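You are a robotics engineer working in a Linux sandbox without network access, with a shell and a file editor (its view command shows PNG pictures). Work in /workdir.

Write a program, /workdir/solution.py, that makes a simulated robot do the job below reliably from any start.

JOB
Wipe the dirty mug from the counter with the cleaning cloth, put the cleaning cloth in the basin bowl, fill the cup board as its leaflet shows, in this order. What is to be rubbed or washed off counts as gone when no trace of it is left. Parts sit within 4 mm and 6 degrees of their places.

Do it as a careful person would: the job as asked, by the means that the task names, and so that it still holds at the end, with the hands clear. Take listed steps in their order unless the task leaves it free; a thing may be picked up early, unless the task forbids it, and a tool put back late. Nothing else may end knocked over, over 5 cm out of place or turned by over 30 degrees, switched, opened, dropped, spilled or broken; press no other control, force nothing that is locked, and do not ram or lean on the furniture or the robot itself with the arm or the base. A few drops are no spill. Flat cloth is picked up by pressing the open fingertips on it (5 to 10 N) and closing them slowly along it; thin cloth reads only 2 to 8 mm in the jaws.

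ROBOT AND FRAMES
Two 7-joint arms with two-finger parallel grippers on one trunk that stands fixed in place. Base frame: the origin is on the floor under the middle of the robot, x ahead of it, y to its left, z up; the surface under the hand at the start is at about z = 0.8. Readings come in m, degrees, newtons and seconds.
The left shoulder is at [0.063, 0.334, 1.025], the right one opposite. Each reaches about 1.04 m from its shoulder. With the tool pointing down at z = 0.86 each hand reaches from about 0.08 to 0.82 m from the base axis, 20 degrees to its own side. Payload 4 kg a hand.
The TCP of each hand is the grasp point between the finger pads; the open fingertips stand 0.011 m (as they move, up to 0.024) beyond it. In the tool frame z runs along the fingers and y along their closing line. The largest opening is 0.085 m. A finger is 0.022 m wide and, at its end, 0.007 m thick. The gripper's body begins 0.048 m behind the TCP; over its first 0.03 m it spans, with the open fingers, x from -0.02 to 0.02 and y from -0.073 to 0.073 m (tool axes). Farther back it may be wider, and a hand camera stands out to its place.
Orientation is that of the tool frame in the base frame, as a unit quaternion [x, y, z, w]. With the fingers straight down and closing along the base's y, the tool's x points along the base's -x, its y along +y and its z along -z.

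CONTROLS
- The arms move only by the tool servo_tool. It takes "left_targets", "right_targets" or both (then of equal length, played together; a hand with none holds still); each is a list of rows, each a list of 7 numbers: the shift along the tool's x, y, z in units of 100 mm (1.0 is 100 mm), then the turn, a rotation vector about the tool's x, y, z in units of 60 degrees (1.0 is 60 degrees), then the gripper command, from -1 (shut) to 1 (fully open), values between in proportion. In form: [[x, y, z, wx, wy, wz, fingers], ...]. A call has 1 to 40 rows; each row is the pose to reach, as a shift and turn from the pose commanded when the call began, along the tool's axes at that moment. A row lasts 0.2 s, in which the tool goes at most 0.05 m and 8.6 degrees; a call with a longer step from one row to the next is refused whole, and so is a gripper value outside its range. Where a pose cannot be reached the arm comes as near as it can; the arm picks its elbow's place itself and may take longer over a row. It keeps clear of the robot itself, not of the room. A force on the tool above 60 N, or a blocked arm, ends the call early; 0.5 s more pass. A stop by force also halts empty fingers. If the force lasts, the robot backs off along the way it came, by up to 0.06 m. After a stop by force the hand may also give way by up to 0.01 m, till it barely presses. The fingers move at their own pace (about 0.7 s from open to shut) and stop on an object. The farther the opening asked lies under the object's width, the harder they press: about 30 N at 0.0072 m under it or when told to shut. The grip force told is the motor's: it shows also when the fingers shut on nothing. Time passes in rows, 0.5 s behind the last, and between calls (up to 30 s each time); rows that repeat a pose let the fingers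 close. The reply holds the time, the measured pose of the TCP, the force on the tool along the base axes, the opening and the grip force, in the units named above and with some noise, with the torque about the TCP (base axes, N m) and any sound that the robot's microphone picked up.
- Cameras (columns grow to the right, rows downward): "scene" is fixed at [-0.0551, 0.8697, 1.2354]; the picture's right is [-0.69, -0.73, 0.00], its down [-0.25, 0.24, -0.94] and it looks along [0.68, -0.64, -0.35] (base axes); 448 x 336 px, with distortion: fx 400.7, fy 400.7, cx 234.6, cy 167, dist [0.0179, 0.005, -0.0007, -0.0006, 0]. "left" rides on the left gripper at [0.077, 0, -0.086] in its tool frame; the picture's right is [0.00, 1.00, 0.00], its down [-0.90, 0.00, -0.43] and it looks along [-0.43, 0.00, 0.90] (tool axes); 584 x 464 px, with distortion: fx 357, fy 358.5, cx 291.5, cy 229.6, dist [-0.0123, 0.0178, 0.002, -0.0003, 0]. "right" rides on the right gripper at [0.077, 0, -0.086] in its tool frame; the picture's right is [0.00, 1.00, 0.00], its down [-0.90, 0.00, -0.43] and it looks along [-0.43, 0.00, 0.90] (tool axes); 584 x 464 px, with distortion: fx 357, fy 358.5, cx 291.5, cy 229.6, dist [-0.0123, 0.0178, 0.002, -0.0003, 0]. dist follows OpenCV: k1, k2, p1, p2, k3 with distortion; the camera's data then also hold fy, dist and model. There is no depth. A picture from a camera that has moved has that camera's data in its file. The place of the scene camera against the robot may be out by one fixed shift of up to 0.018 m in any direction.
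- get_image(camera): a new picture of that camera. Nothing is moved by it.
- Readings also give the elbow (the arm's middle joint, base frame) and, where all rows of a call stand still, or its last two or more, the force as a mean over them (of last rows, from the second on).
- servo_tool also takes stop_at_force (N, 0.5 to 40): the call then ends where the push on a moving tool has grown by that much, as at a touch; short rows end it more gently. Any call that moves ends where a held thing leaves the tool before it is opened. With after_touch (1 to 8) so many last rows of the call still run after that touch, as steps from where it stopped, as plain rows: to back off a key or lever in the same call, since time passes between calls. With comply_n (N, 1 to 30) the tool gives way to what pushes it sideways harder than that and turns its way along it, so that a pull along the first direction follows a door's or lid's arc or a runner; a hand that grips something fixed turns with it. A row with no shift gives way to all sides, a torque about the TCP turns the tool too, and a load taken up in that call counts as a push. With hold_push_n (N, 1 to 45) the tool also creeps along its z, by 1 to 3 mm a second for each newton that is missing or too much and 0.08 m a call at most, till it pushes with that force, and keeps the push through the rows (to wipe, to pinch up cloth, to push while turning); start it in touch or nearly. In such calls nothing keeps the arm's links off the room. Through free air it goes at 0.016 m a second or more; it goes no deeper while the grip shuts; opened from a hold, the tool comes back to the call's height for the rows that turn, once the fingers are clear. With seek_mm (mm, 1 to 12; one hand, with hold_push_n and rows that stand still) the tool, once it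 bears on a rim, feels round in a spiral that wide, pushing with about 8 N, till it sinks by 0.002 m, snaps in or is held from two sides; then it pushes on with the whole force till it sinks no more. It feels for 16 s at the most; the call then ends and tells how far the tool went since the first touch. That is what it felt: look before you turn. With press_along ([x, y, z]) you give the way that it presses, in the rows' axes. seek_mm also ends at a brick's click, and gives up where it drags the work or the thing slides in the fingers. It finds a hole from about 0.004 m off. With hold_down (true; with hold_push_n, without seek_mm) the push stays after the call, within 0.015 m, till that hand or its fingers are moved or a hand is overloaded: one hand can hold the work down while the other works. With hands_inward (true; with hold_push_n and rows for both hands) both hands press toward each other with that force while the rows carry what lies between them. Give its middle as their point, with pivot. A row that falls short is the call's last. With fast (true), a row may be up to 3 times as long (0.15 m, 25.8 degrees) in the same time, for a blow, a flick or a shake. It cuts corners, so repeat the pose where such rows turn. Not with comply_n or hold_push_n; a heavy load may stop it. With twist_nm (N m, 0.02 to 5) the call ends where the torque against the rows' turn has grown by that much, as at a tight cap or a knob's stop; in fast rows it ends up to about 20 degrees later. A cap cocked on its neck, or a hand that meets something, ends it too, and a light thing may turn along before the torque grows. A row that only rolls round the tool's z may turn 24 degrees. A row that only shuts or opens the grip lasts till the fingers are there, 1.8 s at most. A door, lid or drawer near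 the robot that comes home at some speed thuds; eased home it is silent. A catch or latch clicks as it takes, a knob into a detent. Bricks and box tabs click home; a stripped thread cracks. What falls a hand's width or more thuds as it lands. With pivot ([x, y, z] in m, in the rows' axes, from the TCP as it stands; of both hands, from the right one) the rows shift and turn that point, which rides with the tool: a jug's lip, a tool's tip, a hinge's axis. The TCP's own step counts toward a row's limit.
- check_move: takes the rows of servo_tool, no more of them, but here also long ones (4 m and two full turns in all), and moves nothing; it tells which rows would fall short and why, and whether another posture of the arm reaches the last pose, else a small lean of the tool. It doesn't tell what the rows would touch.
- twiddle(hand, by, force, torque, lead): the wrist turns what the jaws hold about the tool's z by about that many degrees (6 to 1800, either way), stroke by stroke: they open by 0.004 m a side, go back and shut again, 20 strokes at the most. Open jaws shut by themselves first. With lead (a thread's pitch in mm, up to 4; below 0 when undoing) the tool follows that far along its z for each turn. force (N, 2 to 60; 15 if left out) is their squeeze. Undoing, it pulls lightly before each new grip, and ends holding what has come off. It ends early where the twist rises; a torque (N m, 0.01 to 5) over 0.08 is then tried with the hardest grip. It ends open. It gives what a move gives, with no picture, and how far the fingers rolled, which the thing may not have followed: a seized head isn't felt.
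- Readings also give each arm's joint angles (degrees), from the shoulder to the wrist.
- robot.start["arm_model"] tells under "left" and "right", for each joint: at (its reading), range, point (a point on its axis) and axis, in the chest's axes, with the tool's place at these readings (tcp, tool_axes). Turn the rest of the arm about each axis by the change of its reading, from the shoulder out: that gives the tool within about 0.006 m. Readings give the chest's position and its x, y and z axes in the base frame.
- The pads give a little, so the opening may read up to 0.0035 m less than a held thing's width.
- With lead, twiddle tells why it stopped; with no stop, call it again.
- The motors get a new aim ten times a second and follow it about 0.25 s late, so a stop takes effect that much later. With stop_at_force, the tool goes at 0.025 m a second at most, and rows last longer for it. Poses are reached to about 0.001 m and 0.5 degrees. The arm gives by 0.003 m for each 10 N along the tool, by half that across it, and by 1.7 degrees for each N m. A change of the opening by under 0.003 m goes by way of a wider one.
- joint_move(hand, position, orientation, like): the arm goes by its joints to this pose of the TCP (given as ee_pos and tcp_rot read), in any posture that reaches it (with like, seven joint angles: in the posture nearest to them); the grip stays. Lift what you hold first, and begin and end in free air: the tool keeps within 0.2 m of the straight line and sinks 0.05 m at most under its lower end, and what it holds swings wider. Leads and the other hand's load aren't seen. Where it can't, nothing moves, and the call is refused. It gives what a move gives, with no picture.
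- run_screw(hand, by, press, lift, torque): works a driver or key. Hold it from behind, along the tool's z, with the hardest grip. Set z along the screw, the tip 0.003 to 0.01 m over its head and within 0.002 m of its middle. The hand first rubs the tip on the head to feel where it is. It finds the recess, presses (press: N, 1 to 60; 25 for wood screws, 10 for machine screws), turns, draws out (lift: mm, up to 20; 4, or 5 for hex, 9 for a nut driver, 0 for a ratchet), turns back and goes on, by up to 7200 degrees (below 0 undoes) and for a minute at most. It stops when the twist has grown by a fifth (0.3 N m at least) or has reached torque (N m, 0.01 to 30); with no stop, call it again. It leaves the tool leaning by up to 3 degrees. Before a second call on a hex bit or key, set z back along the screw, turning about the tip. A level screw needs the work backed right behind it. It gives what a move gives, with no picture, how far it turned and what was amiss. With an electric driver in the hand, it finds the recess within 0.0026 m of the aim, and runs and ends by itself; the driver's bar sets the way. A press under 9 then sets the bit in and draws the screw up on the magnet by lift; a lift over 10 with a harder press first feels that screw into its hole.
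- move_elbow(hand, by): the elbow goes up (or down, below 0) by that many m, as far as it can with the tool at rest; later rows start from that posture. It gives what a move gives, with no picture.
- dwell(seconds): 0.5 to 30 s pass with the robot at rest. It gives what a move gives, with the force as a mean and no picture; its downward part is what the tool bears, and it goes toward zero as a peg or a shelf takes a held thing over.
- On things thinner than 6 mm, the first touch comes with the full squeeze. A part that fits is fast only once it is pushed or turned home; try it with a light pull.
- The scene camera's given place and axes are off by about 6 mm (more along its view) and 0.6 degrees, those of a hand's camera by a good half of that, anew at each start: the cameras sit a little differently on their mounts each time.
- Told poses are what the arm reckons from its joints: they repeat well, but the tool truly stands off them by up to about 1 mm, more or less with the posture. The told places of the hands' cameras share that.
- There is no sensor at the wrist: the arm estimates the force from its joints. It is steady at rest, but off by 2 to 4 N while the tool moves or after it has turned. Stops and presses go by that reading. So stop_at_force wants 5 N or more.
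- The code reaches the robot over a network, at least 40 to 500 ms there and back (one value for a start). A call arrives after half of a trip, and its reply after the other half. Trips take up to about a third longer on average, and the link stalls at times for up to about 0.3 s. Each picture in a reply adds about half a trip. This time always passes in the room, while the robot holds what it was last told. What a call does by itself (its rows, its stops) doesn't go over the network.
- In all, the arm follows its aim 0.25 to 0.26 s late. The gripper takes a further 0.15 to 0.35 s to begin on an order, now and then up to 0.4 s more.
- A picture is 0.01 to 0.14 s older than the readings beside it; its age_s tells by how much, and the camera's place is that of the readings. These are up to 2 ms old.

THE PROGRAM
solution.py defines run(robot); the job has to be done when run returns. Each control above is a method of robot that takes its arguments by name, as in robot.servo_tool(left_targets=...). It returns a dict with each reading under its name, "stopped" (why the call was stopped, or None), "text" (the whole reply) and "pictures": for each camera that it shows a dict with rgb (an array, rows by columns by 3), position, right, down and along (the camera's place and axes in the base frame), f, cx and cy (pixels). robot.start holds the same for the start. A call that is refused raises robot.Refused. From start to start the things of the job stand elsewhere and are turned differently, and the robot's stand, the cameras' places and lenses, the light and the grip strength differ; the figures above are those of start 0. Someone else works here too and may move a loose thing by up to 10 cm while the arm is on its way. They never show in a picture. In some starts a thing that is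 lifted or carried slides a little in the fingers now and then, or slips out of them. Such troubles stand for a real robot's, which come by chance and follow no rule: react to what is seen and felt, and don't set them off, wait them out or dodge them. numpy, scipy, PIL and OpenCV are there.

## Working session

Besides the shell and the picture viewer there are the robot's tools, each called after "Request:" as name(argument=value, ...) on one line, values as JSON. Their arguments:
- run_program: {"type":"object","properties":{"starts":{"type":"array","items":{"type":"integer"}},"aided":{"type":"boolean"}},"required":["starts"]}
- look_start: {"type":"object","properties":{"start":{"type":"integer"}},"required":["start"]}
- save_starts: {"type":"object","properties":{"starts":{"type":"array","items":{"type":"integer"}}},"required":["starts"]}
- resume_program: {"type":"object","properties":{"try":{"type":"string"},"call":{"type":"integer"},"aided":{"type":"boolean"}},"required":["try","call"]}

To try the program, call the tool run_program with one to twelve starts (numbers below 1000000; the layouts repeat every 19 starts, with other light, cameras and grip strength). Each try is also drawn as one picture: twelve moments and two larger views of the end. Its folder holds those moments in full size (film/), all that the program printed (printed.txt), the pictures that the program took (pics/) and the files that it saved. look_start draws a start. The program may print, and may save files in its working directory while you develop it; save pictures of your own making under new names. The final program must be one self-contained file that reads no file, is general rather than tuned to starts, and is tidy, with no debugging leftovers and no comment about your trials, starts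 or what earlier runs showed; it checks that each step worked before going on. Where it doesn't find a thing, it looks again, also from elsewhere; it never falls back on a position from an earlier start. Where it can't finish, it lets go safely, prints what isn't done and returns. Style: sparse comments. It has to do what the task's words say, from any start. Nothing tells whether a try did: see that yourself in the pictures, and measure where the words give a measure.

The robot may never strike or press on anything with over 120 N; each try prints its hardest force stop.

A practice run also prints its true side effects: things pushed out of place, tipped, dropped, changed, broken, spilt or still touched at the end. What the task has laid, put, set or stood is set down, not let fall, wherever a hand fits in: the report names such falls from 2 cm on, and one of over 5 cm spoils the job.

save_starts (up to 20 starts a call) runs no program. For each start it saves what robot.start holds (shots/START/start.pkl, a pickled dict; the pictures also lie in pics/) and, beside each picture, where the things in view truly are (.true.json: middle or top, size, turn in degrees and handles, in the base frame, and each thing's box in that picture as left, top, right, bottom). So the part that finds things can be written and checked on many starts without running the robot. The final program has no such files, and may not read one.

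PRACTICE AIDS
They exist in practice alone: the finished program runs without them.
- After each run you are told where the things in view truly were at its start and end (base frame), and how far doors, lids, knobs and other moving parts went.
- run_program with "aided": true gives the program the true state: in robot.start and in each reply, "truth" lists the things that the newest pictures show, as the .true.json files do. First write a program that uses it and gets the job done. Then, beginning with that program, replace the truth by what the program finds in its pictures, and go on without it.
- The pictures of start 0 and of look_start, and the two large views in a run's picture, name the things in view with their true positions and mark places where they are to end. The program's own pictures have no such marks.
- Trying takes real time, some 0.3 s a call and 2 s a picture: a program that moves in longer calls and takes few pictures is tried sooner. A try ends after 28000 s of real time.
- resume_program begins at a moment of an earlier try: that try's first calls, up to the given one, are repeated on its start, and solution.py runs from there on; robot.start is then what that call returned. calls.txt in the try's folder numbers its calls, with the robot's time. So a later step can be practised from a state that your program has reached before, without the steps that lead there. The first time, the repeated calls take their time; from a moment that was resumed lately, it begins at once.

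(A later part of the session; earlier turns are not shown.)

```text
truly, parts that move: tap lever turns from 0 (shut) to 24 (open) degrees: -0 at the start, -0 to -0 on the way, -0 at the end; tap heat collar turns from -45 (shut) to 45 (open) degrees: -33 at the start, -33 to -33 on the way, -33 at the end; pop-up plug slides from 0 (shut) to 11 (open) mm: -0 at the start, -0 to -0 on the way, -0 at the end; dish soap pump slides from 0 (shut) to 14 (open) mm: -0 at the start, -0 to -0 on the way, -0 at the end; top right vanity drawer slides from 0 (shut) to 465 (open) mm: 0 at the start, 0 to 0 on the way, 0 at the end; top left vanity drawer slides from 0 (shut) to 465 (open) mm: 0 at the start, 0 to 0 on the way, 0 at the end; second right vanity drawer slides from 0 (shut) to 465 (open) mm: 0 at the start, 0 to 0 on the way, 0 at the end; second left vanity drawer slides from 0 (shut) to 465 (open) mm: 0 at the start, 0 to 0 on the way, 0 at the end
                                                                                                                                                                                                                                                                                                                                                                                                                                                                                                                                                                                                                                                                                                                                                                                                                                                                                                                                                                                                                                                                                                                                                                                                                                                                                                                                                                                                                                                                                 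                                                                                                                                                                                                                                                                                                                                                                                                                                                                                                                                                                                                                                                                                                                                                                                                                                                                                                                                                                                                                                                                                                                 .

start 17: the program ran to its end; ended at 635 s after 281 calls; force stops 0; side effects: none; picture: runs/014_start17/film.png
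truly, at the start (base frame, m): cleaning cloth middle [0.735, -0.432, 0.815], its own corners [[0.678, -0.424, 0.822], [0.762, -0.446, 0.834], [0.795, -0.363, 0.804], [0.715, -0.357, 0.813]], 41% lying open; mug middle [0.331, -0.258, 0.844], turned -95.0 degrees; basin bowl top [0.845, -0.05, 0.828], turned -90.0 degrees; cup board middle [0.62, 0.325, 0.81], turned -87.0 degrees; steel coaster middle [0.369, 0.04, 0.812], turned 0.0 degrees; mug middle [0.392, -0.11, 0.844], turned 13.0 degrees; steel coaster middle [0.369, 0.154, 0.812], turned 0.0 degrees; steel coaster middle [0.369, 0.268, 0.812], turned 0.0 degrees; clear glass middle [0.349, -0.483, 0.843], turned -74.0 degrees; steel coaster middle [0.369, 0.382, 0.812], turned 0.0 degrees; smoked glass middle [0.523, -0.512, 0.844], turned -32.0 degrees; towel middle [0.647, -0.064, 0.841], its own corners [[0.559, 0.123, 0.809], [0.519, -0.238, 0.809], [0.756, -0.245, 0.834], [0.756, 0.119, 0.832]], 45% lying open; long tray middle [0.369, 0.211, 0.804], turned -90.0 degrees; pop-up plug middle [0.89, -0.05, 0.839], slid to -0.0 (shut 0.0, open 0.011)
truly, at the end (base frame, m): cleaning cloth middle [0.837, -0.137, 0.846], its own corners [[0.843, -0.169, 0.831], [0.883, -0.163, 0.878], [0.896, -0.138, 0.831], [0.81, -0.103, 0.836]], 32% lying open; mug middle [0.704, 0.274, 0.862], turned -86.0 degrees; cup board middle [0.621, 0.354, 0.81], turned -87.0 degrees; steel coaster middle [0.562, 0.418, 0.822], turned 1.0 degrees; mug middle [0.696, 0.407, 0.862], turned -87.0 degrees; steel coaster middle [0.568, 0.283, 0.822], turned 0.0 degrees; steel coaster middle [0.695, 0.426, 0.822], turned 7.0 degrees; clear glass middle [0.56, 0.417, 0.861], turned -77.0 degrees; steel coaster middle [0.705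, 0.292, 0.822], turned 2.0 degrees; smoked glass middle [0.568, 0.282, 0.862], turned -42.0 degrees; hairbrush middle [0.626, 0.563, 0.82], turned -42.0 degrees
truly, parts that move: pop-up plug slides from 0 (shut) to 11 (open) mm: -0 at the start, -0 to -0 on the way, -0 at the end; tap lever turns from 0 (shut) to 24 (open) degrees: -0 at the start, -0 to -0 on the way, -0 at the end; tap heat collar turns from -45 (shut) to 45 (open) degrees: -33 at the start, -33 to -33 on the way, -33 at the end; dish soap pump slides from 0 (shut) to 14 (open) mm: -0 at the start, -0 to -0 on the way, -0 at the end; top right vanity drawer slides from 0 (shut) to 465 (open) mm: 0 at the start, 0 to 0 on the way, 0 at the end; hand wash pump slides from 0 (shut) to 14 (open) mm: -0 at the start, -0 to -0 on the way, -0 at the end; top left vanity drawer slides from 0 (shut) to 465 (open) mm: 0 at the start, 0 to 0 on the way, 0 at the end; second right vanity drawer slides from 0 (shut) to 465 (open) mm: 0 at the start, 0 to 0 on the way, 0 at the end
                                                                                                                                                                                                                                                                                                                                                                                                                                                                                                                                                                                                                                                                                                                                                                                                                                                                                                                                                                                                                                                                                                                                                                                                                                                                                                                                                                                            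                                                                                                                                                                                                                                                                                                                                                                                                                                                                                                                                                                                                                                                                                                                                                                                                                                                                                                                                                                                                                                                                                                                                                                                                      .

start 24: the program ran to its end; ended at 631 s after 284 calls; force stops 0; side effects: none; picture: runs/014_start24/film.png
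truly, at the start (base frame, m): cleaning cloth middle [0.735, -0.432, 0.815], its own corners [[0.678, -0.424, 0.822], [0.762, -0.446, 0.834], [0.796, -0.363, 0.804], [0.715, -0.357, 0.813]], 41% lying open; mug middle [0.412, -0.222, 0.844], turned 17.0 degrees; basin bowl top [0.845, -0.05, 0.828], turned -90.0 degrees; cup board middle [0.626, 0.309, 0.81], turned -78.0 degrees; steel coaster middle [0.346, 0.08, 0.812], turned -1.0 degrees; mug middle [0.44, -0.086, 0.844], turned 169.0 degrees; steel coaster middle [0.348, 0.194, 0.812], turned -1.0 degrees; steel coaster middle [0.35, 0.308, 0.812], turned -1.0 degrees; clear glass middle [0.414, -0.345, 0.843], turned -76.0 degrees; steel coaster middle [0.352, 0.422, 0.812], turned -1.0 degrees; smoked glass middle [0.483, -0.472, 0.844], turned 31.0 degrees; towel middle [0.647, -0.064, 0.841], its own corners [[0.559, 0.123, 0.809], [0.519, -0.238, 0.809], [0.756, -0.245, 0.834], [0.756, 0.119, 0.832]], 45% lying open; long tray middle [0.349, 0.251, 0.804], turned -91.0 degrees
truly, at the end (base frame, m): cleaning cloth middle [0.839, -0.145, 0.847], its own corners [[0.873, -0.134, 0.831], [0.876, -0.154, 0.891], [0.939, -0.126, 0.831], [0.79, -0.076, 0.832]], 29% lying open; mug middle [0.71, 0.269, 0.862], turned -78.0 degrees; basin bowl top [0.845, -0.05, 0.828], turned -90.0 degrees; cup board middle [0.614, 0.336, 0.81], turned -78.0 degrees; steel coaster middle [0.546, 0.39, 0.822], turned 0.0 degrees; mug middle [0.682, 0.4, 0.862], turned -77.0 degrees; steel coaster middle [0.574, 0.258, 0.822], turned 0.0 degrees; steel coaster middle [0.678, 0.419, 0.822], turned 0.0 degrees; clear glass middle [0.546, 0.391, 0.861], turned -78.0 degrees; steel coaster middle [0.706, 0.285, 0.822], turned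 -4.0 degrees; smoked glass middle [0.574, 0.258, 0.862], turned 36.0 degrees; hairbrush middle [0.626, 0.563, 0.82], turned -42.0 degrees
truly, parts that move: tap lever turns from 0 (shut) to 24 (open) degrees: -0 at the start, -0 to -0 on the way, -0 at the end; tap heat collar turns from -45 (shut) to 45 (open) degrees: -33 at the start, -33 to -33 on the way, -33 at the end; pop-up plug slides from 0 (shut) to 11 (open) mm: -0 at the start, -0 to -0 on the way, -0 at the end; dish soap pump slides from 0 (shut) to 14 (open) mm: -0 at the start, -0 to -0 on the way, -0 at the end; top right vanity drawer slides from 0 (shut) to 465 (open) mm: 0 at the start, 0 to 0 on the way, 0 at the end; hand wash pump slides from 0 (shut) to 14 (open) mm: -0 at the start, -0 to -0 on the way, -0 at the end; top left vanity drawer slides from 0 (shut) to 465 (open) mm: 0 at the start, 0 to 0 on the way, 0 at the end; second left vanity drawer slides from 0 (shut) to 465 (open) mm: 0 at the start, 0 to 0 on the way, 0 at the end
                                                                                                                                                                                                                                                                                                                                                                                                                                                                                                                                                                                                                                                                                                                                                                                                                                                                                                                                                                                                                                                                                                                                                                                                                                                                                                                                                                                                                    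                                                                                                                                                                                                                                                                                                                                                                                                                                                                                                                                                                                                                                                                                                                                                                                                                                                                                                                                                                                                                                                                                                                                                                              .

start 30: the program ran to its end; ended at 704 s after 296 calls; force stops 0; side effects: none; picture: runs/014_start30/film.png
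truly, at the start (base frame, m): cleaning cloth middle [0.735, -0.332, 0.815], its own corners [[0.678, -0.324, 0.822], [0.762, -0.346, 0.834], [0.795, -0.263, 0.804], [0.715, -0.257, 0.813]], 41% lying open; mug middle [0.409, -0.174, 0.844], turned -103.0 degrees; basin bowl top [0.845, 0.05, 0.828], turned -90.0 degrees; cup board middle [0.639, 0.423, 0.81], turned -79.0 degrees; steel coaster middle [0.366, 0.189, 0.812], turned 3.0 degrees; mug middle [0.391, -0.018, 0.844], turned -21.0 degrees; steel coaster middle [0.36, 0.303, 0.812], turned 3.0 degrees; steel coaster middle [0.355, 0.416, 0.812], turned 3.0 degrees; clear glass middle [0.357, -0.345, 0.843], turned 67.0 degrees; steel coaster middle [0.349, 0.53, 0.812], turned 3.0 degrees; smoked glass middle [0.529, -0.34, 0.844], turned -43.0 degrees; towel middle [0.647, 0.036, 0.841], its own corners [[0.559, 0.223, 0.809], [0.519, -0.138, 0.809], [0.756, -0.145, 0.834], [0.756, 0.219, 0.832]], 45% lying open; long tray middle [0.357, 0.36, 0.804], turned -87.0 degrees
truly, at the end (base frame, m): cleaning cloth middle [0.845, -0.067, 0.848], its own corners [[0.832, -0.03, 0.831], [0.909, -0.04, 0.834], [0.935, -0.059, 0.831], [0.807, -0.003, 0.833]], 25% lying open; mug middle [0.731, 0.37, 0.862], turned -78.0 degrees; basin bowl top [0.845, 0.05, 0.828], turned -90.0 degrees; cup board middle [0.639, 0.44, 0.81], turned -80.0 degrees; steel coaster middle [0.573, 0.497, 0.822], turned 2.0 degrees; mug middle [0.708, 0.501, 0.862], turned -81.0 degrees; steel coaster middle [0.596, 0.364, 0.822], turned 0.0 degrees; steel coaster middle [0.705, 0.521, 0.822], turned 40.0 degrees; clear glass middle [0.572, 0.497, 0.861], turned 66.0 degrees; steel coaster middle [0.73, 0.387, 0.822], turned 2.0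 degrees; smoked glass middle [0.595, 0.365, 0.862], turned -45.0 degrees; hairbrush middle [0.626, 0.663, 0.82], turned -42.0 degrees; long tray middle [0.357, 0.36, 0.804], turned -87.0 degrees; top left vanity drawer middle [0.5, 0.51, 0.678], slid to 0.0 (shut 0.0, open 0.465)
truly, parts that move: tap lever turns from 0 (shut) to 24 (open) degrees: -0 at the start, -0 to -0 on the way, -0 at the end; tap heat collar turns from -45 (shut) to 45 (open) degrees: -33 at the start, -33 to -33 on the way, -33 at the end; dish soap pump slides from 0 (shut) to 14 (open) mm: -0 at the start, -0 to -0 on the way, -0 at the end; top right vanity drawer slides from 0 (shut) to 465 (open) mm: 0 at the start, 0 to 0 on the way, 0 at the end; top left vanity drawer slides from 0 (shut) to 465 (open) mm: 0 at the start, 0 to 0 on the way, 0 at the end; pop-up plug slides from 0 (shut) to 11 (open) mm: -0 at the start, -0 to -0 on the way, -0 at the end; second right vanity drawer slides from 0 (shut) to 465 (open) mm: 0 at the start, 0 to 0 on the way, 0 at the end; second left vanity drawer slides from 0 (shut) to 465 (open) mm: 0 at the start, 0 to 0 on the way, 0 at the end
                                                                                                                                                                                                                                                                                                                                                                                                                                                                                                                                                                                                                                                                                                                                                                                                                                                                                                                                                                                                                                                                                                                                                                                                                                                            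                                                                                                                                                                                                                                                                                                                                                                                                                                                                                                                                                                                                                                                                                                                                                                                                                                                                                                                                                                                                                                                                                                                                                                                                                                                                                                                                      .

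start 28: the program ran to its end; ended at 636 s after 279 calls; force stops 0; side effects: none; picture: runs/014_start28/film.png
truly, at the start (base frame, m): cleaning cloth middle [0.785, -0.482, 0.815], its own corners [[0.728, -0.474, 0.822], [0.812, -0.496, 0.834], [0.845, -0.413, 0.804], [0.765, -0.407, 0.813]], 41% lying open; mug middle [0.408, -0.304, 0.844], turned 83.0 degrees; basin bowl top [0.895, -0.1, 0.828], turned -90.0 degrees; cup board middle [0.711, 0.274, 0.81], turned -91.0 degrees; steel coaster middle [0.468, 0.029, 0.812], turned -3.0 degrees; mug middle [0.472, -0.146, 0.844], turned -89.0 degrees; steel coaster middle [0.474, 0.143, 0.812], turned -3.0 degrees; steel coaster middle [0.481, 0.257, 0.812], turned -3.0 degrees; clear glass middle [0.454, -0.485, 0.843], turned -26.0 degrees; steel coaster middle [0.487, 0.37, 0.812], turned -3.0 degrees; smoked glass middle [0.573, -0.496, 0.844], turned -172.0 degrees; towel middle [0.697, -0.114, 0.841], its own corners [[0.609, 0.073, 0.809], [0.569, -0.288, 0.809], [0.806, -0.295, 0.834], [0.806, 0.069, 0.832]], 45% lying open; long tray middle [0.477, 0.2, 0.804], turned -93.0 degrees
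truly, at the end (base frame, m): cleaning cloth middle [0.893, -0.184, 0.846], its own corners [[0.88, -0.247, 0.838], [0.912, -0.267, 0.833], [0.899, -0.141, 0.831], [0.876, -0.158, 0.831]], 35% lying open; mug middle [0.785, 0.217, 0.862], turned -91.0 degrees; cup board middle [0.708, 0.306, 0.81], turned -92.0 degrees; steel coaster middle [0.651, 0.24, 0.822], turned -4.0 degrees; mug middle [0.789, 0.352, 0.862], turned -93.0 degrees; steel coaster middle [0.785, 0.236, 0.822], turned -4.0 degrees; clear glass middle [0.655, 0.374, 0.861], turned -26.0 degrees; steel coaster middle [0.789, 0.372, 0.822], turned -4.0 degrees; smoked glass middle [0.65, 0.239, 0.862], turned -174.0 degrees; hairbrush middle [0.676, 0.513, 0.82], turned -42.0 degrees
truly, parts that move: tap lever turns from 0 (shut) to 24 (open) degrees: -0 at the start, -0 to -0 on the way, -0 at the end; pop-up plug slides from 0 (shut) to 11 (open) mm: -0 at the start, -0 to -0 on the way, -0 at the end; tap heat collar turns from -45 (shut) to 45 (open) degrees: -33 at the start, -33 to -33 on the way, -33 at the end; top left vanity drawer slides from 0 (shut) to 465 (open) mm: 0 at the start, 0 to 0 on the way, 0 at the end
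                                                                                                                                                                                                                                                                                                                                                                                                                                                                                                                                                                                                                                                                                                                                                                                                                                                                                                                                                                                                                                                                                                                                                                                                                                                                                                                                                                                                                                                                                                                                                                                                                                                                                                                                                                                                                                                                                                                                                                                                                                                                                                                                                                                                                                                                                                                                                                                                                                                                                                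                                                                                                  .

start 33: the program ran to its end; ended at 684 s after 307 calls; force stops 0; side effects: none; picture: runs/014_start33/film.png
truly, at the start (base frame, m): cleaning cloth middle [0.735, -0.382, 0.815], its own corners [[0.678, -0.374, 0.822], [0.762, -0.396, 0.834], [0.795, -0.313, 0.804], [0.715, -0.307, 0.813]], 41% lying open; mug middle [0.347, -0.206, 0.844], turned -172.0 degrees; basin bowl top [0.845, 0.0, 0.828], turned -90.0 degrees; cup board middle [0.682, 0.381, 0.81], turned -87.0 degrees; steel coaster middle [0.468, -0.017, 0.808], turned 172.0 degrees; mug middle [0.306, -0.03, 0.844], turned -137.0 degrees; steel coaster middle [0.436, 0.201, 0.812], turned -142.0 degrees; steel coaster middle [0.432, 0.416, 0.812], turned -1.0 degrees; clear glass middle [0.341, -0.379, 0.843], turned 141.0 degrees; steel coaster middle [0.433, 0.53, 0.812], turned -1.0 degrees; smoked glass middle [0.513, -0.29, 0.844], turned -87.0 degrees; towel middle [0.647, -0.014, 0.841], its own corners [[0.559, 0.173, 0.809], [0.519, -0.188, 0.809], [0.756, -0.195, 0.834], [0.756, 0.169, 0.832]], 45% lying open; pop-up plug middle [0.89, 0.0, 0.839], slid to -0.0 (shut 0.0, open 0.011); long tray middle [0.431, 0.359, 0.804], turned -91.0 degrees
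truly, at the end (base frame, m): cleaning cloth middle [0.831, -0.08, 0.849], its own corners [[0.809, -0.065, 0.831], [0.912, -0.071, 0.835], [0.87, -0.124, 0.831], [0.774, -0.01, 0.835]], 25% lying open; mug middle [0.763, 0.324, 0.862], turned -89.0 degrees; basin bowl top [0.845, 0.0, 0.828], turned -90.0 degrees; cup board middle [0.682, 0.407, 0.81], turned -88.0 degrees; steel coaster middle [0.624, 0.474, 0.822], turned 169.0 degrees; mug middle [0.76, 0.458, 0.862], turned -85.0 degrees; steel coaster middle [0.629, 0.338, 0.822], turned -142.0 degrees; steel coaster middle [0.759, 0.478, 0.822], turned -1.0 degrees; clear glass middle [0.625, 0.473, 0.861], turned 139.0 degrees; steel coaster middle [0.764, 0.342, 0.822], turned -2.0 degrees; smoked glass middle [0.628, 0.338, 0.862], turned -88.0 degrees; hairbrush middle [0.626, 0.613, 0.82], turned -42.0 degrees; long tray middle [0.431, 0.359, 0.804], turned -91.0 degrees
truly, parts that move: pop-up plug slides from 0 (shut) to 11 (open) mm: -0 at the start, -0 to -0 on the way, -0 at the end; tap lever turns from 0 (shut) to 24 (open) degrees: -0 at the start, -0 to -0 on the way, -0 at the end; tap heat collar turns from -45 (shut) to 45 (open) degrees: -33 at the start, -33 to -33 on the way, -33 at the end; dish soap pump slides from 0 (shut) to 14 (open) mm: -0 at the start, -0 to -0 on the way, -0 at the end; hand wash pump slides from 0 (shut) to 14 (open) mm: -0 at the start, -0 to -0 on the way, -0 at the end; second left vanity drawer slides from 0 (shut) to 465 (open) mm: 0 at the start, 0 to 0 on the way, 0 at the end
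                                                                                                                                                                                                                                                                                                                                                                                                                                                                                                                                                                                                                                                                                                                                                                                                                                                                                                                                                                                                                                                                                                                                                                                                                                                                                                                                                                                                                                                                                                                                                                                                                                                                                                                                                                                                                                                                                                                                                                                                                                                                                                                                                                                                                                                                                                                                                                                                                                                                                                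                                                                                                  .
```

```bash
cd /workdir && ls runs | tail -30 && grep -E "^(Trouble|Giving|Done|DBG stains|peak|Not)" runs/014_start*/printed.txt
```

```text
012_start14
012_start16
012_start3
012_start5
012_start6
012_start9
013_start0
013_start1
013_start13
013_start14
013_start16
013_start21
013_start3
013_start37
013_start4
013_start6
013_start7
013_start9
014_start10
014_start12
014_start15
014_start17
014_start21
014_start24
014_start28
014_start30
014_start33
014_start4
014_start7
014_start8
runs/014_start10/printed.txt:DBG stains [1.0, 0.020678421]
runs/014_start10/printed.txt:DBG stains [1.0, 0.020678421, 0.022911843]
runs/014_start10/printed.txt:Done.
runs/014_start10/printed.txt:peak MB 281 cpu 97
runs/014_start12/printed.txt:DBG stains [1.0, 0.046413254]
runs/014_start12/printed.txt:DBG stains [1.0, 0.046413254, 0.057211097]
runs/014_start12/printed.txt:Done.
runs/014_start12/printed.txt:peak MB 279 cpu 83
runs/014_start15/printed.txt:DBG stains [1.0, 0.06455693]
runs/014_start15/printed.txt:DBG stains [1.0, 0.06455693, 0.06601385]
runs/014_start15/printed.txt:Trouble: the coaster slipped from the fingers
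runs/014_start15/printed.txt:Trouble: the grey mug slipped from the fingers
runs/014_start15/printed.txt:Trouble: a mug is not to be seen
runs/014_start15/printed.txt:Trouble: a mug is not to be seen
runs/014_start15/printed.txt:Trouble: a mug is not to be seen
runs/014_start15/printed.txt:Giving up, as a mug is not to be seen. Not done: fill the cup board; take the hands clear.
runs/014_start15/printed.txt:peak MB 277 cpu 94
runs/014_start17/printed.txt:DBG stains [1.0, 0.13913809]
runs/014_start17/printed.txt:DBG stains [1.0, 0.13913809, 0.14045003]
runs/014_start17/printed.txt:Done.
runs/014_start17/printed.txt:peak MB 279 cpu 85
runs/014_start21/printed.txt:DBG stains [1.0, 0.5816609]
runs/014_start21/printed.txt:DBG stains [1.0, 0.5816609, 0.15450378]
runs/014_start21/printed.txt:DBG stains [1.0, 0.5816609, 0.15450378, 0.17326267]
runs/014_start21/printed.txt:Done.
runs/014_start21/printed.txt:peak MB 282 cpu 97
runs/014_start24/printed.txt:DBG stains [1.0, 0.057542227]
runs/014_start24/printed.txt:DBG stains [1.0, 0.057542227, 0.046511844]
runs/014_start24/printed.txt:Done.
runs/014_start24/printed.txt:peak MB 281 cpu 82
runs/014_start28/printed.txt:DBG stains [1.0, 0.16352786]
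runs/014_start28/printed.txt:DBG stains [1.0, 0.16352786, 0.15221864]
runs/014_start28/printed.txt:Done.
runs/014_start28/printed.txt:peak MB 283 cpu 81
runs/014_start30/printed.txt:DBG stains [1.0, 0.55551475]
runs/014_start30/printed.txt:DBG stains [1.0, 0.55551475, 0.08668846]
runs/014_start30/printed.txt:DBG stains [1.0, 0.55551475, 0.08668846, 0.09167786]
runs/014_start30/printed.txt:Done.
runs/014_start30/printed.txt:peak MB 274 cpu 93
runs/014_start33/printed.txt:DBG stains [1.0, 0.5700422]
runs/014_start33/printed.txt:DBG stains [1.0, 0.5700422, 0.15102294]
runs/014_start33/printed.txt:DBG stains [1.0, 0.5700422, 0.15102294, 0.1569437]
runs/014_start33/printed.txt:Done.
runs/014_start33/printed.txt:peak MB 279 cpu 88
runs/014_start4/printed.txt:DBG stains [1.0, -0.010729338]
runs/014_start4/printed.txt:DBG stains [1.0, -0.010729338, -0.022202253]
runs/014_start4/printed.txt:Done.
runs/014_start4/printed.txt:peak MB 282 cpu 92
runs/014_start7/printed.txt:DBG stains [1.0, 0.08056076]
runs/014_start7/printed.txt:DBG stains [1.0, 0.08056076, 0.077275924]
runs/014_start7/printed.txt:Done.
runs/014_start7/printed.txt:peak MB 273 cpu 88
runs/014_start8/printed.txt:DBG stains [1.0, 0.24487384]
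runs/014_start8/printed.txt:DBG stains [1.0, 0.24487384, 0.27137432]
runs/014_start8/printed.txt:Done.
runs/014_start8/printed.txt:peak MB 275 cpu 91
```

```bash
cd /workdir && cat dev/p4_job.py
```

```text
class Job:
    def __init__(self, robot):
        self.robot, self.room = robot, Room()
        self.left, self.right = Hand(robot, "left"), Hand(robot, "right")
        self.slid = np.zeros(3)
        self.cloth_taken = False

    @property
    def has_cloth(self):
        return self.cloth_taken and self.right.holds

    def persist(self, step, *arguments, tries=4):
        for remaining in reversed(range(tries)):
            try:
                return step(*arguments)
            except (Failed, self.robot.Refused) as trouble:
                print("Trouble:", trouble)
                self.back_off()
                if not remaining:
                    raise

    def back_off(self):
        """Lets go of whatever stands on its own, and takes both hands home."""
        for hand in (self.right, self.left):
            back = shifted(hand.aim, -0.04 * axes(hand.aim)[:, 2])
            if not (hand is self.right and self.has_cloth and hand.move(back, step=0.005, stop_at_force=20)):
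                hand.grip(min(max(hand.opening, hand.gap + 0.015), OPEN))
                hand.move(back, step=0.02)
            hand.move(at_height(hand.aim, max(hand.aim[2], CLOTH_CLEAR if hand.holds else COUNTER + 0.2)))
            hand.move(hand.home)
            hand.unfold(hand.home)

    def travel(self, hand, goal, opening=OPEN):
        """Goes over whatever stands in the way, with the other hand at home unless it holds something."""
        other = self.left if hand is self.right else self.right
        if hand.holds:
            raise Failed(f"the {hand.name} hand is not free")
        if goal is not hand.home:
            if apart(other.aim, other.home) > 0.02 and not other.holds:
                self.travel(other, other.home)
            if abs(hand.read("joint angles")[2]) > 75:
                self.travel(hand, hand.home)
                hand.unfold(hand.home)
        for z in np.arange(COUNTER + 0.1, COUNTER + 0.31, 0.02):
            up, over = (at_height(pose, max(z, pose[2])) for pose in (hand.aim, hand.unwound(goal)))
            across = hand.within_reach(between(up, over, 0.02, 4.0))
            if self.room.hand_gap(across).min() > 0.02:
                break
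        hand.go(up, opening, *across[1:-1:2], over, goal, goal)

    def view_from(self, hand, pose):
        self.travel(hand, pose)
        return take_view(hand)

    def look(self, hand, point, height, turn=0.0, handle=None):
        pose = plan_look(self.room, hand, point, height, turn, handle)
        if pose is None:
            raise Failed(f"the {hand.name} hand has no room to look")
        return self.view_from(hand, pose)

    def overviews(self, hand):
        """A row of pictures along the hand's side of the counter, each time from a little elsewhere."""
        middle = self.room.worktop + [next(hand.sidesteps), 0.0, 0.4]
        places = (0.48, 0.26, 0.04) if hand is self.left else (-0.5, -0.34, -0.18, -0.02)
        return [self.view_from(hand, lens_at(middle + [0.0, y, 0.0], 0, 18)) for y in places]

    def survey(self):
        room = self.room
        for hand in (self.right, self.left):
            hand.unfold(hand.home)
        for x, y in ((0.72, -0.2), (0.72, 0.0), (0.6, -0.1), (0.72, -0.4)):
            view = self.view_from(self.right, lens_at([x, y, COUNTER + 0.46], 0, 33))
            room.bowl, clarity = find_bowl(view, np.array([x + 0.12, y + 0.1, BOWL_FLOOR]), (0.2, 0.25))
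            print("DBG bowl", room.bowl, clarity)
            if clarity > 0.36:
                break
        else:
            raise Failed("the basin is not to be seen")
        beside_basin = self.view_from(self.right, lens_at(room.worktop + [0.2, -0.42, 0.4], 0, 28))
        right_views = self.overviews(self.right)
        self.calibrate()
        left_views = self.overviews(self.left)
        view = self.view_from(self.left, lens_at(room.bowl + [-0.15, 0.17, 0.34], -20, 38))
        bowl, clarity = find_bowl(view, room.bowl, 0.02)
        print("DBG bowl", bowl, clarity)
        room.bowl = bowl if clarity > 0.3 else room.bowl
        coasters = find_things(room, left_views, [(COASTER,)] * len(RECESSES), [])
        room.things = coasters + find_things(room, right_views, [MUGS, GLASSES] * 2, coasters)
        tell_apart(right_views, room.cups)
        room.bare = bare_counter(room, left_views + right_views)
        sightings = [find_cloth(room, view.hide_things(room.things), at_height(view.lens, CLOTH_MIDDLE), 0.28)
                     for view in [beside_basin, *right_views]]
        room.cloth = max(sightings, key=lambda sighting: sighting[1])[0]
        print("DBG things", [(t.kind.name, t.at.round(3)) for t in room.things], room.cloth)

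    def calibrate(self):
        """Finds the board, and from it how the left hand's camera sits."""
        room, hand = self.room, self.left
        for shift in ([0.17, 0.36, 0.42], [0.1, 0.5, 0.42], [0.05, 0.25, 0.42]):
            view = self.view_from(hand, lens_at(room.worktop + shift, 0, 25))
            board, evidence = find_board(view, at_height(view.lens, BOARD_TOP), 0.18, np.arange(0.0, 360.0, 1.5))
            print("DBG board", board, evidence)
            if evidence > 20:
                views = [self.look(hand, board.at + [x, y, 0], height, turn) for x, y, height, turn in
                         ((-0.02, -0.07, 0.3, -65), (0.02, 0.0, 0.22, 0), (-0.02, 0.07, 0.3, 65))]
                room.board, hand.mount = calibrate_on_board(views, board)
                print("DBG cal", room.board, hand.mount, [track_board(View(v.picture, hand.mount, v.fingers), room.board) for v in views])
                if all(track_board(View(v.picture, hand.mount, v.fingers), room.board)[1] > 10 for v in views):
                    return
                hand.mount = np.zeros(6)
        raise Failed("the cup board is not to be seen")

    def see_board(self, view=None):
        """Follows the board, from a picture at hand if that is enough. Tells whether it has stayed put."""
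        room = self.room
        board, evidence = track_board(view.hide_things(room.things), room.board) if view else (None, 0)
        for turn in (0, 50, -50):
            if evidence < 3:
                view = self.look(self.left, room.board.at, 0.33, turn)
                board = find_board(view, room.board.at, 0.12, room.board.yaw + np.arange(-45.0, 45.0, 1.5))[0]
                known = room.board
                room.move_board(board)
                board, evidence = track_board(view.hide_things(room.things), board)
                room.move_board(known)
        print("DBG see board", board, evidence)
        if evidence < 3:
            raise Failed("the cup board is not to be seen")
        stayed = apart(board.at, room.board.at) < 0.003
        if not stayed:
            room.move_board(board)
        room.board = board
        return stayed

    def locate(self, hand, thing):
        """Measures a thing from close above, and goes after it if it isn't where it was."""
        room, kind, height, turn = self.room, thing.kind, CLOSE, 0.0
        for attempt in range(6):
            view = self.look(hand, thing.top, height, turn, thing.yaw if kind.handle else None)
            place, clarity = find_vessel(room, view, thing, 0.7 * height)
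            if clarity < kind.clarity:
                print("DBG locate", kind.name, place, clarity, height)
                height, turn = 0.3, (0.0, 50.0, -50.0)[attempt % 3]
                continue
            settled = height == CLOSE and apart(place, thing.at) < 0.02
            room.stand(thing, place)
            thing.at = centre_vessel(view, thing)
            if kind.handle:
                thing.yaw = find_handle(room, view, thing)
            print("DBG locate", kind.name, thing.at, clarity, height, thing.yaw, kind is COASTER and shade(view, thing))
            if settled:
                thing.sunk = None if kind is COASTER else find_low_side(view, thing)
                self.check_neighbours(view, thing)
                return view
            height = CLOSE
        views = self.overviews(self.left if thing.at[1] > room.bowl[1] else self.right)
        thing.at = find_things(room, views, [(kind,)], [other for other in room.things if other is not thing])[0].at
        raise Failed(f"the {kind.name} is not where it was")

    def check_neighbours(self, view, thing):
        room = self.room
        for other in room.cups:
            if other is not thing and apart(other.at, thing.at) < 0.25 and room.board.beyond(other.at) > 0:
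                place, clarity = find_vessel(room, view, other, 0.11)
                print("DBG   neighbour", other.kind.name, apart(place, other.at), clarity)
                if clarity > other.kind.clarity + 0.06 and apart(place, other.at) > 0.015:
                    room.stand(other, place)

    @staticmethod
    def check_unmoved(hand, thing):
        clarity = vessel_scores([take_view(hand)], thing.kind, grid(thing.at, 0.01, 0.001)).max()
        print("DBG   prepinch", clarity)
        if clarity < 0.65 * thing.kind.clarity - 0.04:
            raise Failed(f"the {thing.kind.name} has been moved")

    def nearer_hand(self, thing):
        within_reach = apart(thing.at, self.left.shoulder) < 0.74 or thing.at[1] > 0
        return self.left if within_reach or self.has_cloth else self.right

    def carry(self, thing, plan):
        if plan is None:
            raise Failed(f"there is no way to carry the {thing.kind.name}")
        room, hand, kind = self.room, plan.hand, thing.kind
        print("DBG carry", kind.name, hand.name, plan.cost, plan.take, plan.put, plan.route[0, 2] - plan.take[2])
        self.travel(hand, shifted(plan.take, UP * (kind.bite + 0.015)), PINCH_OPENING)
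        self.check_unmoved(hand, thing)
        hand.move(plan.take, step=0.005, stop_at_force=8)
        if hand.aim[2] > plan.take[2] + 0.006:
            raise Failed(f"the fingers don't get onto the rim of the {kind.name}")
        put, trouble = shifted(plan.put, UP * (hand.aim - plan.take)[2]), None
        hand.grip(0.0)
        if not hand.holds:
            raise Failed(f"the fingers missed the {kind.name}")
        arrived = hand.move(plan.route[0], step=0.015) and hand.move(*plan.route)
        origin, taken = Thing(kind, thing.at, thing.yaw), plan.take
        thing.at, thing.yaw = carried(origin, taken, hand.aim)
        if not hand.holds:
            room.stand(thing, thing.at)
            raise Failed(f"the {kind.name} slipped from the fingers")
        if not arrived:
            trouble = f"the {hand.name} hand stopped short with the {kind.name}"
        elif room.board.beyond(thing.at) < 0:
            evidence = track_board(take_view(hand).hide_things(room.things), room.board)[1]
            print("DBG   held board", evidence)
            if evidence < -2:
                trouble = "the cup board has been moved"
        if trouble:
            reached = length((plan.route - hand.aim)[:, :4] * [1, 1, 1, 0.001]).argmin()
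            hand.move(*plan.route[reached::-1])
            put = taken
        self.set_down(hand, put)
        place, thing.yaw = carried(origin, taken, hand.aim)
        room.stand(thing, place)
        if trouble:
            self.see_board()
            raise Failed(trouble)

    @staticmethod
    def set_down(hand, pose):
        if hand.move(shifted(pose, UP * 0.008), step=0.005, stop_at_force=10):
            hand.move(pose, step=0.0015, stop_at_force=8)
        hand.grip(0.024)
        hand.go(shifted(hand.aim, UP * 0.045), step=0.02)

    def wipe_mug(self):
        mug = self.persist(self.find_dirty_mug)
        stains = [1.0]
        for _ in range(8):
            stains.append(self.persist(self.wipe_once, mug))
            print("DBG stains", stains)
            if stains[-1] < 0.32 and stains[-2] - stains[-1] < 0.06:
                return
        raise Failed("the mug doesn't come clean")

    def find_dirty_mug(self):
        mugs = sorted((cup for cup in self.room.cups if cup.kind.handle), key=lambda mug: -mug.at[1])
        return max(mugs, key=lambda mug: dbg(stain(self.locate(self.nearer_hand(mug), mug), mug)))

    def wipe_once(self, mug):
        """Rubs the inside of the mug for a while, and tells how stained it is then."""
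        room, left, right = self.room, self.left, self.right
        self.hold_handle(mug)
        ahead = right.outward(mug.at)
        ends = ahead - 160, min(mug.yaw - 70, ahead + 40)
        inside = pose_at(mug.at + UP * WIPE_HEIGHT, np.mean(ends))
        over = at_height(inside, CLOTH_CLEAR)
        if not self.has_cloth and apart(room.cloth, mug.at) < mug.kind.radius:
            self.travel(right, shifted(inside, UP * 0.08), 0.045)
            self.pinch_cloth(inside)
        elif not self.has_cloth:
            self.fetch_cloth()
        self.carry_cloth(over, over, over, over)
        self.carry_cloth(shifted(inside, UP * 0.06), step=0.03)
        self.carry_cloth(inside, step=0.005, stop_at_force=25)
        strokes = [pose_at(inside[:3], yaw) for yaw in ends] * round(800 / np.ptp(ends))
        self.carry_cloth(*strokes, inside, turn=23)
        self.carry_cloth(over, step=0.03)
        self.carry_cloth(pose_at(room.worktop + [0.04, -0.57, 0.32], *right.home[3:]))
        left.grip(0.04)
        left.go(handle_poses(mug.at, mug.yaw)[0], step=0.02)
        return stain(self.locate(left, mug), mug)

    def hold_handle(self, mug):
        """Takes the mug by its handle, where the other hand has room to work in it."""
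        room, left, right = self.room, self.left, self.right
        for limit in (12.0 if self.cloth_taken else 1.5, 12.0, 12.0):
            self.locate(self.nearer_hand(mug), mug)
            print("DBG wiping cost", wiping_cost(room, left, right, mug, mug.at, mug.yaw))
            if wiping_cost(room, left, right, mug, mug.at, mug.yaw) < limit:
                break
            self.carry(mug, plan_wiping_place(room, left, right, mug))
        else:
            raise Failed("there is no room to wipe the mug")
        over, hold = handle_poses(mug.at, mug.yaw)
        self.travel(left, over, 0.04)
        left.go(hold, step=0.005, stop_at_force=8)
        if not 0.008 < left.grip(0.0) < 0.022:
            raise Failed("the fingers missed the mug's handle")

    def see_cloth(self):
        room = self.room
        for height, turn in ((0.3, 0), (0.3, 0), (0.36, 45), (0.36, -45)):
            view = self.look(self.right, room.cloth, height, turn).hide_things(room.things)
            place, creases = find_cloth(room, view, room.cloth, 0.22)
            print("DBG cloth", place, creases)
            if creases > 0.36:
                moved, room.cloth = apart(place, room.cloth), place
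                if moved < 0.06:
                    return
        raise Failed("the cleaning cloth is not to be seen")

    def fetch_cloth(self):
        room, hand = self.room, self.right
        self.see_cloth()
        pinch = plan_reach(room, hand, room.cloth + UP * 0.017, 20)
        self.travel(hand, shifted(pinch, UP * 0.07))
        place, creases = find_cloth(room, take_view(hand), room.cloth, 0.15)
        print("DBG cloth close", place, creases)
        if apart(place, room.cloth) > 0.03:
            raise Failed("the cleaning cloth has been moved")
        self.pinch_cloth(pinch, **{"hold_push_n": 7} if self.cloth_taken else {})
        self.carry_cloth(plan_reach(room, hand, at_height(room.cloth, CLOTH_CLEAR), 20))

    def pinch_cloth(self, pose, **press):
        hand = self.right
        hand.move(pose, step=0.005, stop_at_force=12)
        hand.go(*[hand.opening] * 8 * bool(press), *np.linspace(hand.opening, 0.0, 7), **press)
        hand.grip(0.0)
        self.cloth_taken = True

    def carry_cloth(self, *ways, **options):
        arrived = self.right.move(*ways, **options)
        self.room.cloth = at_height(self.right.aim[:3], CLOTH_MIDDLE)
        if not self.has_cloth:
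            raise Failed("the cleaning cloth is not in the fingers")
        if not arrived:
            raise Failed("the right hand stopped short with the cleaning cloth")

    def stow_cloth(self):
        room, hand = self.room, self.right
        if not self.has_cloth:
            self.see_cloth()
            if room.in_bowl(room.cloth):
                return
            self.fetch_cloth()
        self.travel(self.left, self.left.home)
        low = plan_reach(room, hand, room.bowl + [-0.01, -0.085, 0.05], 20)
        high = plan_reach(room, hand, at_height(low[:3], hand.home[2]), low[4])
        self.carry_cloth(at_height(hand.aim, high[2]), high, high, high)
        self.carry_cloth(low, step=0.02)
        hand.grip(0.06)
        hand.go(shifted(low, -0.08 * axes(low)[:, 2]), high, step=0.03)
        room.cloth[2] += BOWL_FLOOR - COUNTER
        self.see_cloth()
        if not room.in_bowl(room.cloth):
            raise Failed("the cleaning cloth doesn't lie in the bowl")
        self.cloth_taken = False
        self.travel(hand, hand.home)

    def make_room_for_handles(self):
        room, hand = self.room, self.left
        for _ in range(3):
            self.see_board()
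            shift = plan_slide(room, hand, self.slid)
            print("DBG slide", shift, handle_gaps(room, room.board))
            if length(shift) < 0.004:
                return
            before = room.board.at
            ridge = min((RECESSES[:2].mean(0), RECESSES[2:].mean(0)), key=lambda spot: room.board.point(spot)[0])
            grip = pose_at(room.board.point(ridge) + UP * 0.0135, room.board.yaw % 180 - 90)
            self.travel(hand, shifted(grip, UP * 0.06), 0.056)
            if not self.see_board(take_view(hand)):
                continue
            self.travel(hand, shifted(grip, UP * 0.03), 0.056)
            hand.go(grip, step=0.004, stop_at_force=10)
            if hand.grip(0.03) > 0.034:
                hand.move(shifted(grip, shift * (1 + 0.002 / length(shift))), step=0.004, stop_at_force=30)
            hand.grip(0.056)
            hand.go(shifted(hand.aim, UP * 0.04))
            room.move_board(Board(before + shift, room.board.yaw))
            self.slid += shift

    def place_on_board(self, thing, index, share):
        """Carries and corrects a thing till it is seen to sit within this share of the tolerance."""
        room, allowance, nudged = self.room, np.zeros(3), False
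        if all(room.board.beyond(other.at) > 0 for other in room.things):
            self.make_room_for_handles()
        for attempt in range(8):
            on_board = room.board.beyond(thing.at) < 0
            plan = None if on_board else self.next_leg(thing, index, allowance)
            hand = plan.hand if plan else self.nearer_hand(thing)
            view = self.locate(hand, thing)
            if room.board.beyond(thing.at) < 0:
                if not self.see_board(view):
                    continue
                miss = (thing.at - room.board.seat(thing.kind, index)) * [1, 1, 0]
                turned = abs(wrap(thing.yaw - yaw_on_board(room, thing)))
                print("DBG RESULT", thing.kind.name, 1000 * (thing.at - room.board.seat(thing.kind, index)), wrap(thing.yaw - room.board.yaw), thing.sunk)
                if thing.sunk is None and max(length(miss) / 0.004, turned / 6) < (share if attempt < 4 else 0.8):
                    return
                if nudged and thing.sunk is None and length(miss) < 0.006:
                    allowance -= 0.7 * miss
                nudged = True
            plan = self.next_leg(thing, index, allowance)
            if plan is None or plan.hand is hand:
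                self.carry(thing, plan)
        raise Failed(f"the {thing.kind.name} doesn't come to sit in its place")

    def next_leg(self, thing, index, allowance):
        foot = self.room.board.seat(thing.kind, index) + allowance
        return plan_leg(self.room, self.left, self.right, thing, foot, yaw_on_board(self.room, thing))

    def fill_board(self):
        """As on the leaflet: the coasters, then the mugs with their handles to the right, then the glasses."""
        room = self.room
        things = sorted(room.things, key=lambda thing: (thing.kind is not COASTER, not thing.kind.handle, -thing.at[1]))
        recesses = sorted(range(4), key=lambda index: -room.board.point(RECESSES[index])[0])
        recesses += [LABELS.index(cup.kind) for cup in things[4:]]
        for thing, index in zip(things, recesses):
            self.persist(self.place_on_board, thing, index, 0.55)
        for cup in things[4:-1]:
            self.persist(self.place_on_board, cup, LABELS.index(cup.kind), 0.75)
        if any(cup.kind.handle and abs(wrap(cup.yaw - room.board.yaw)) > 6 for cup in room.cups):
            raise Failed("a mug's handle has no room to point as on the leaflet")


def run(robot):
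    job = Job(robot)
    steps = {"look over the counter": lambda: job.persist(job.survey, tries=3),
             "wipe the dirty mug": job.wipe_mug,
             "put the cleaning cloth in the basin bowl": lambda: job.persist(job.stow_cloth),
             "fill the cup board": job.fill_board,
             "take the hands clear": lambda: job.persist(job.travel, job.left, job.left.home)}
    for done, step in enumerate(steps.values()):
        try:
            step()
        except (Failed, robot.Refused) as trouble:
            print(f"Giving up, as {trouble}. Not done: {'; '.join(list(steps)[done:])}.")
            if job.has_cloth:
                with suppress(Failed, robot.Refused):
                    job.persist(job.stow_cloth)
            return
    print("Done.")
```

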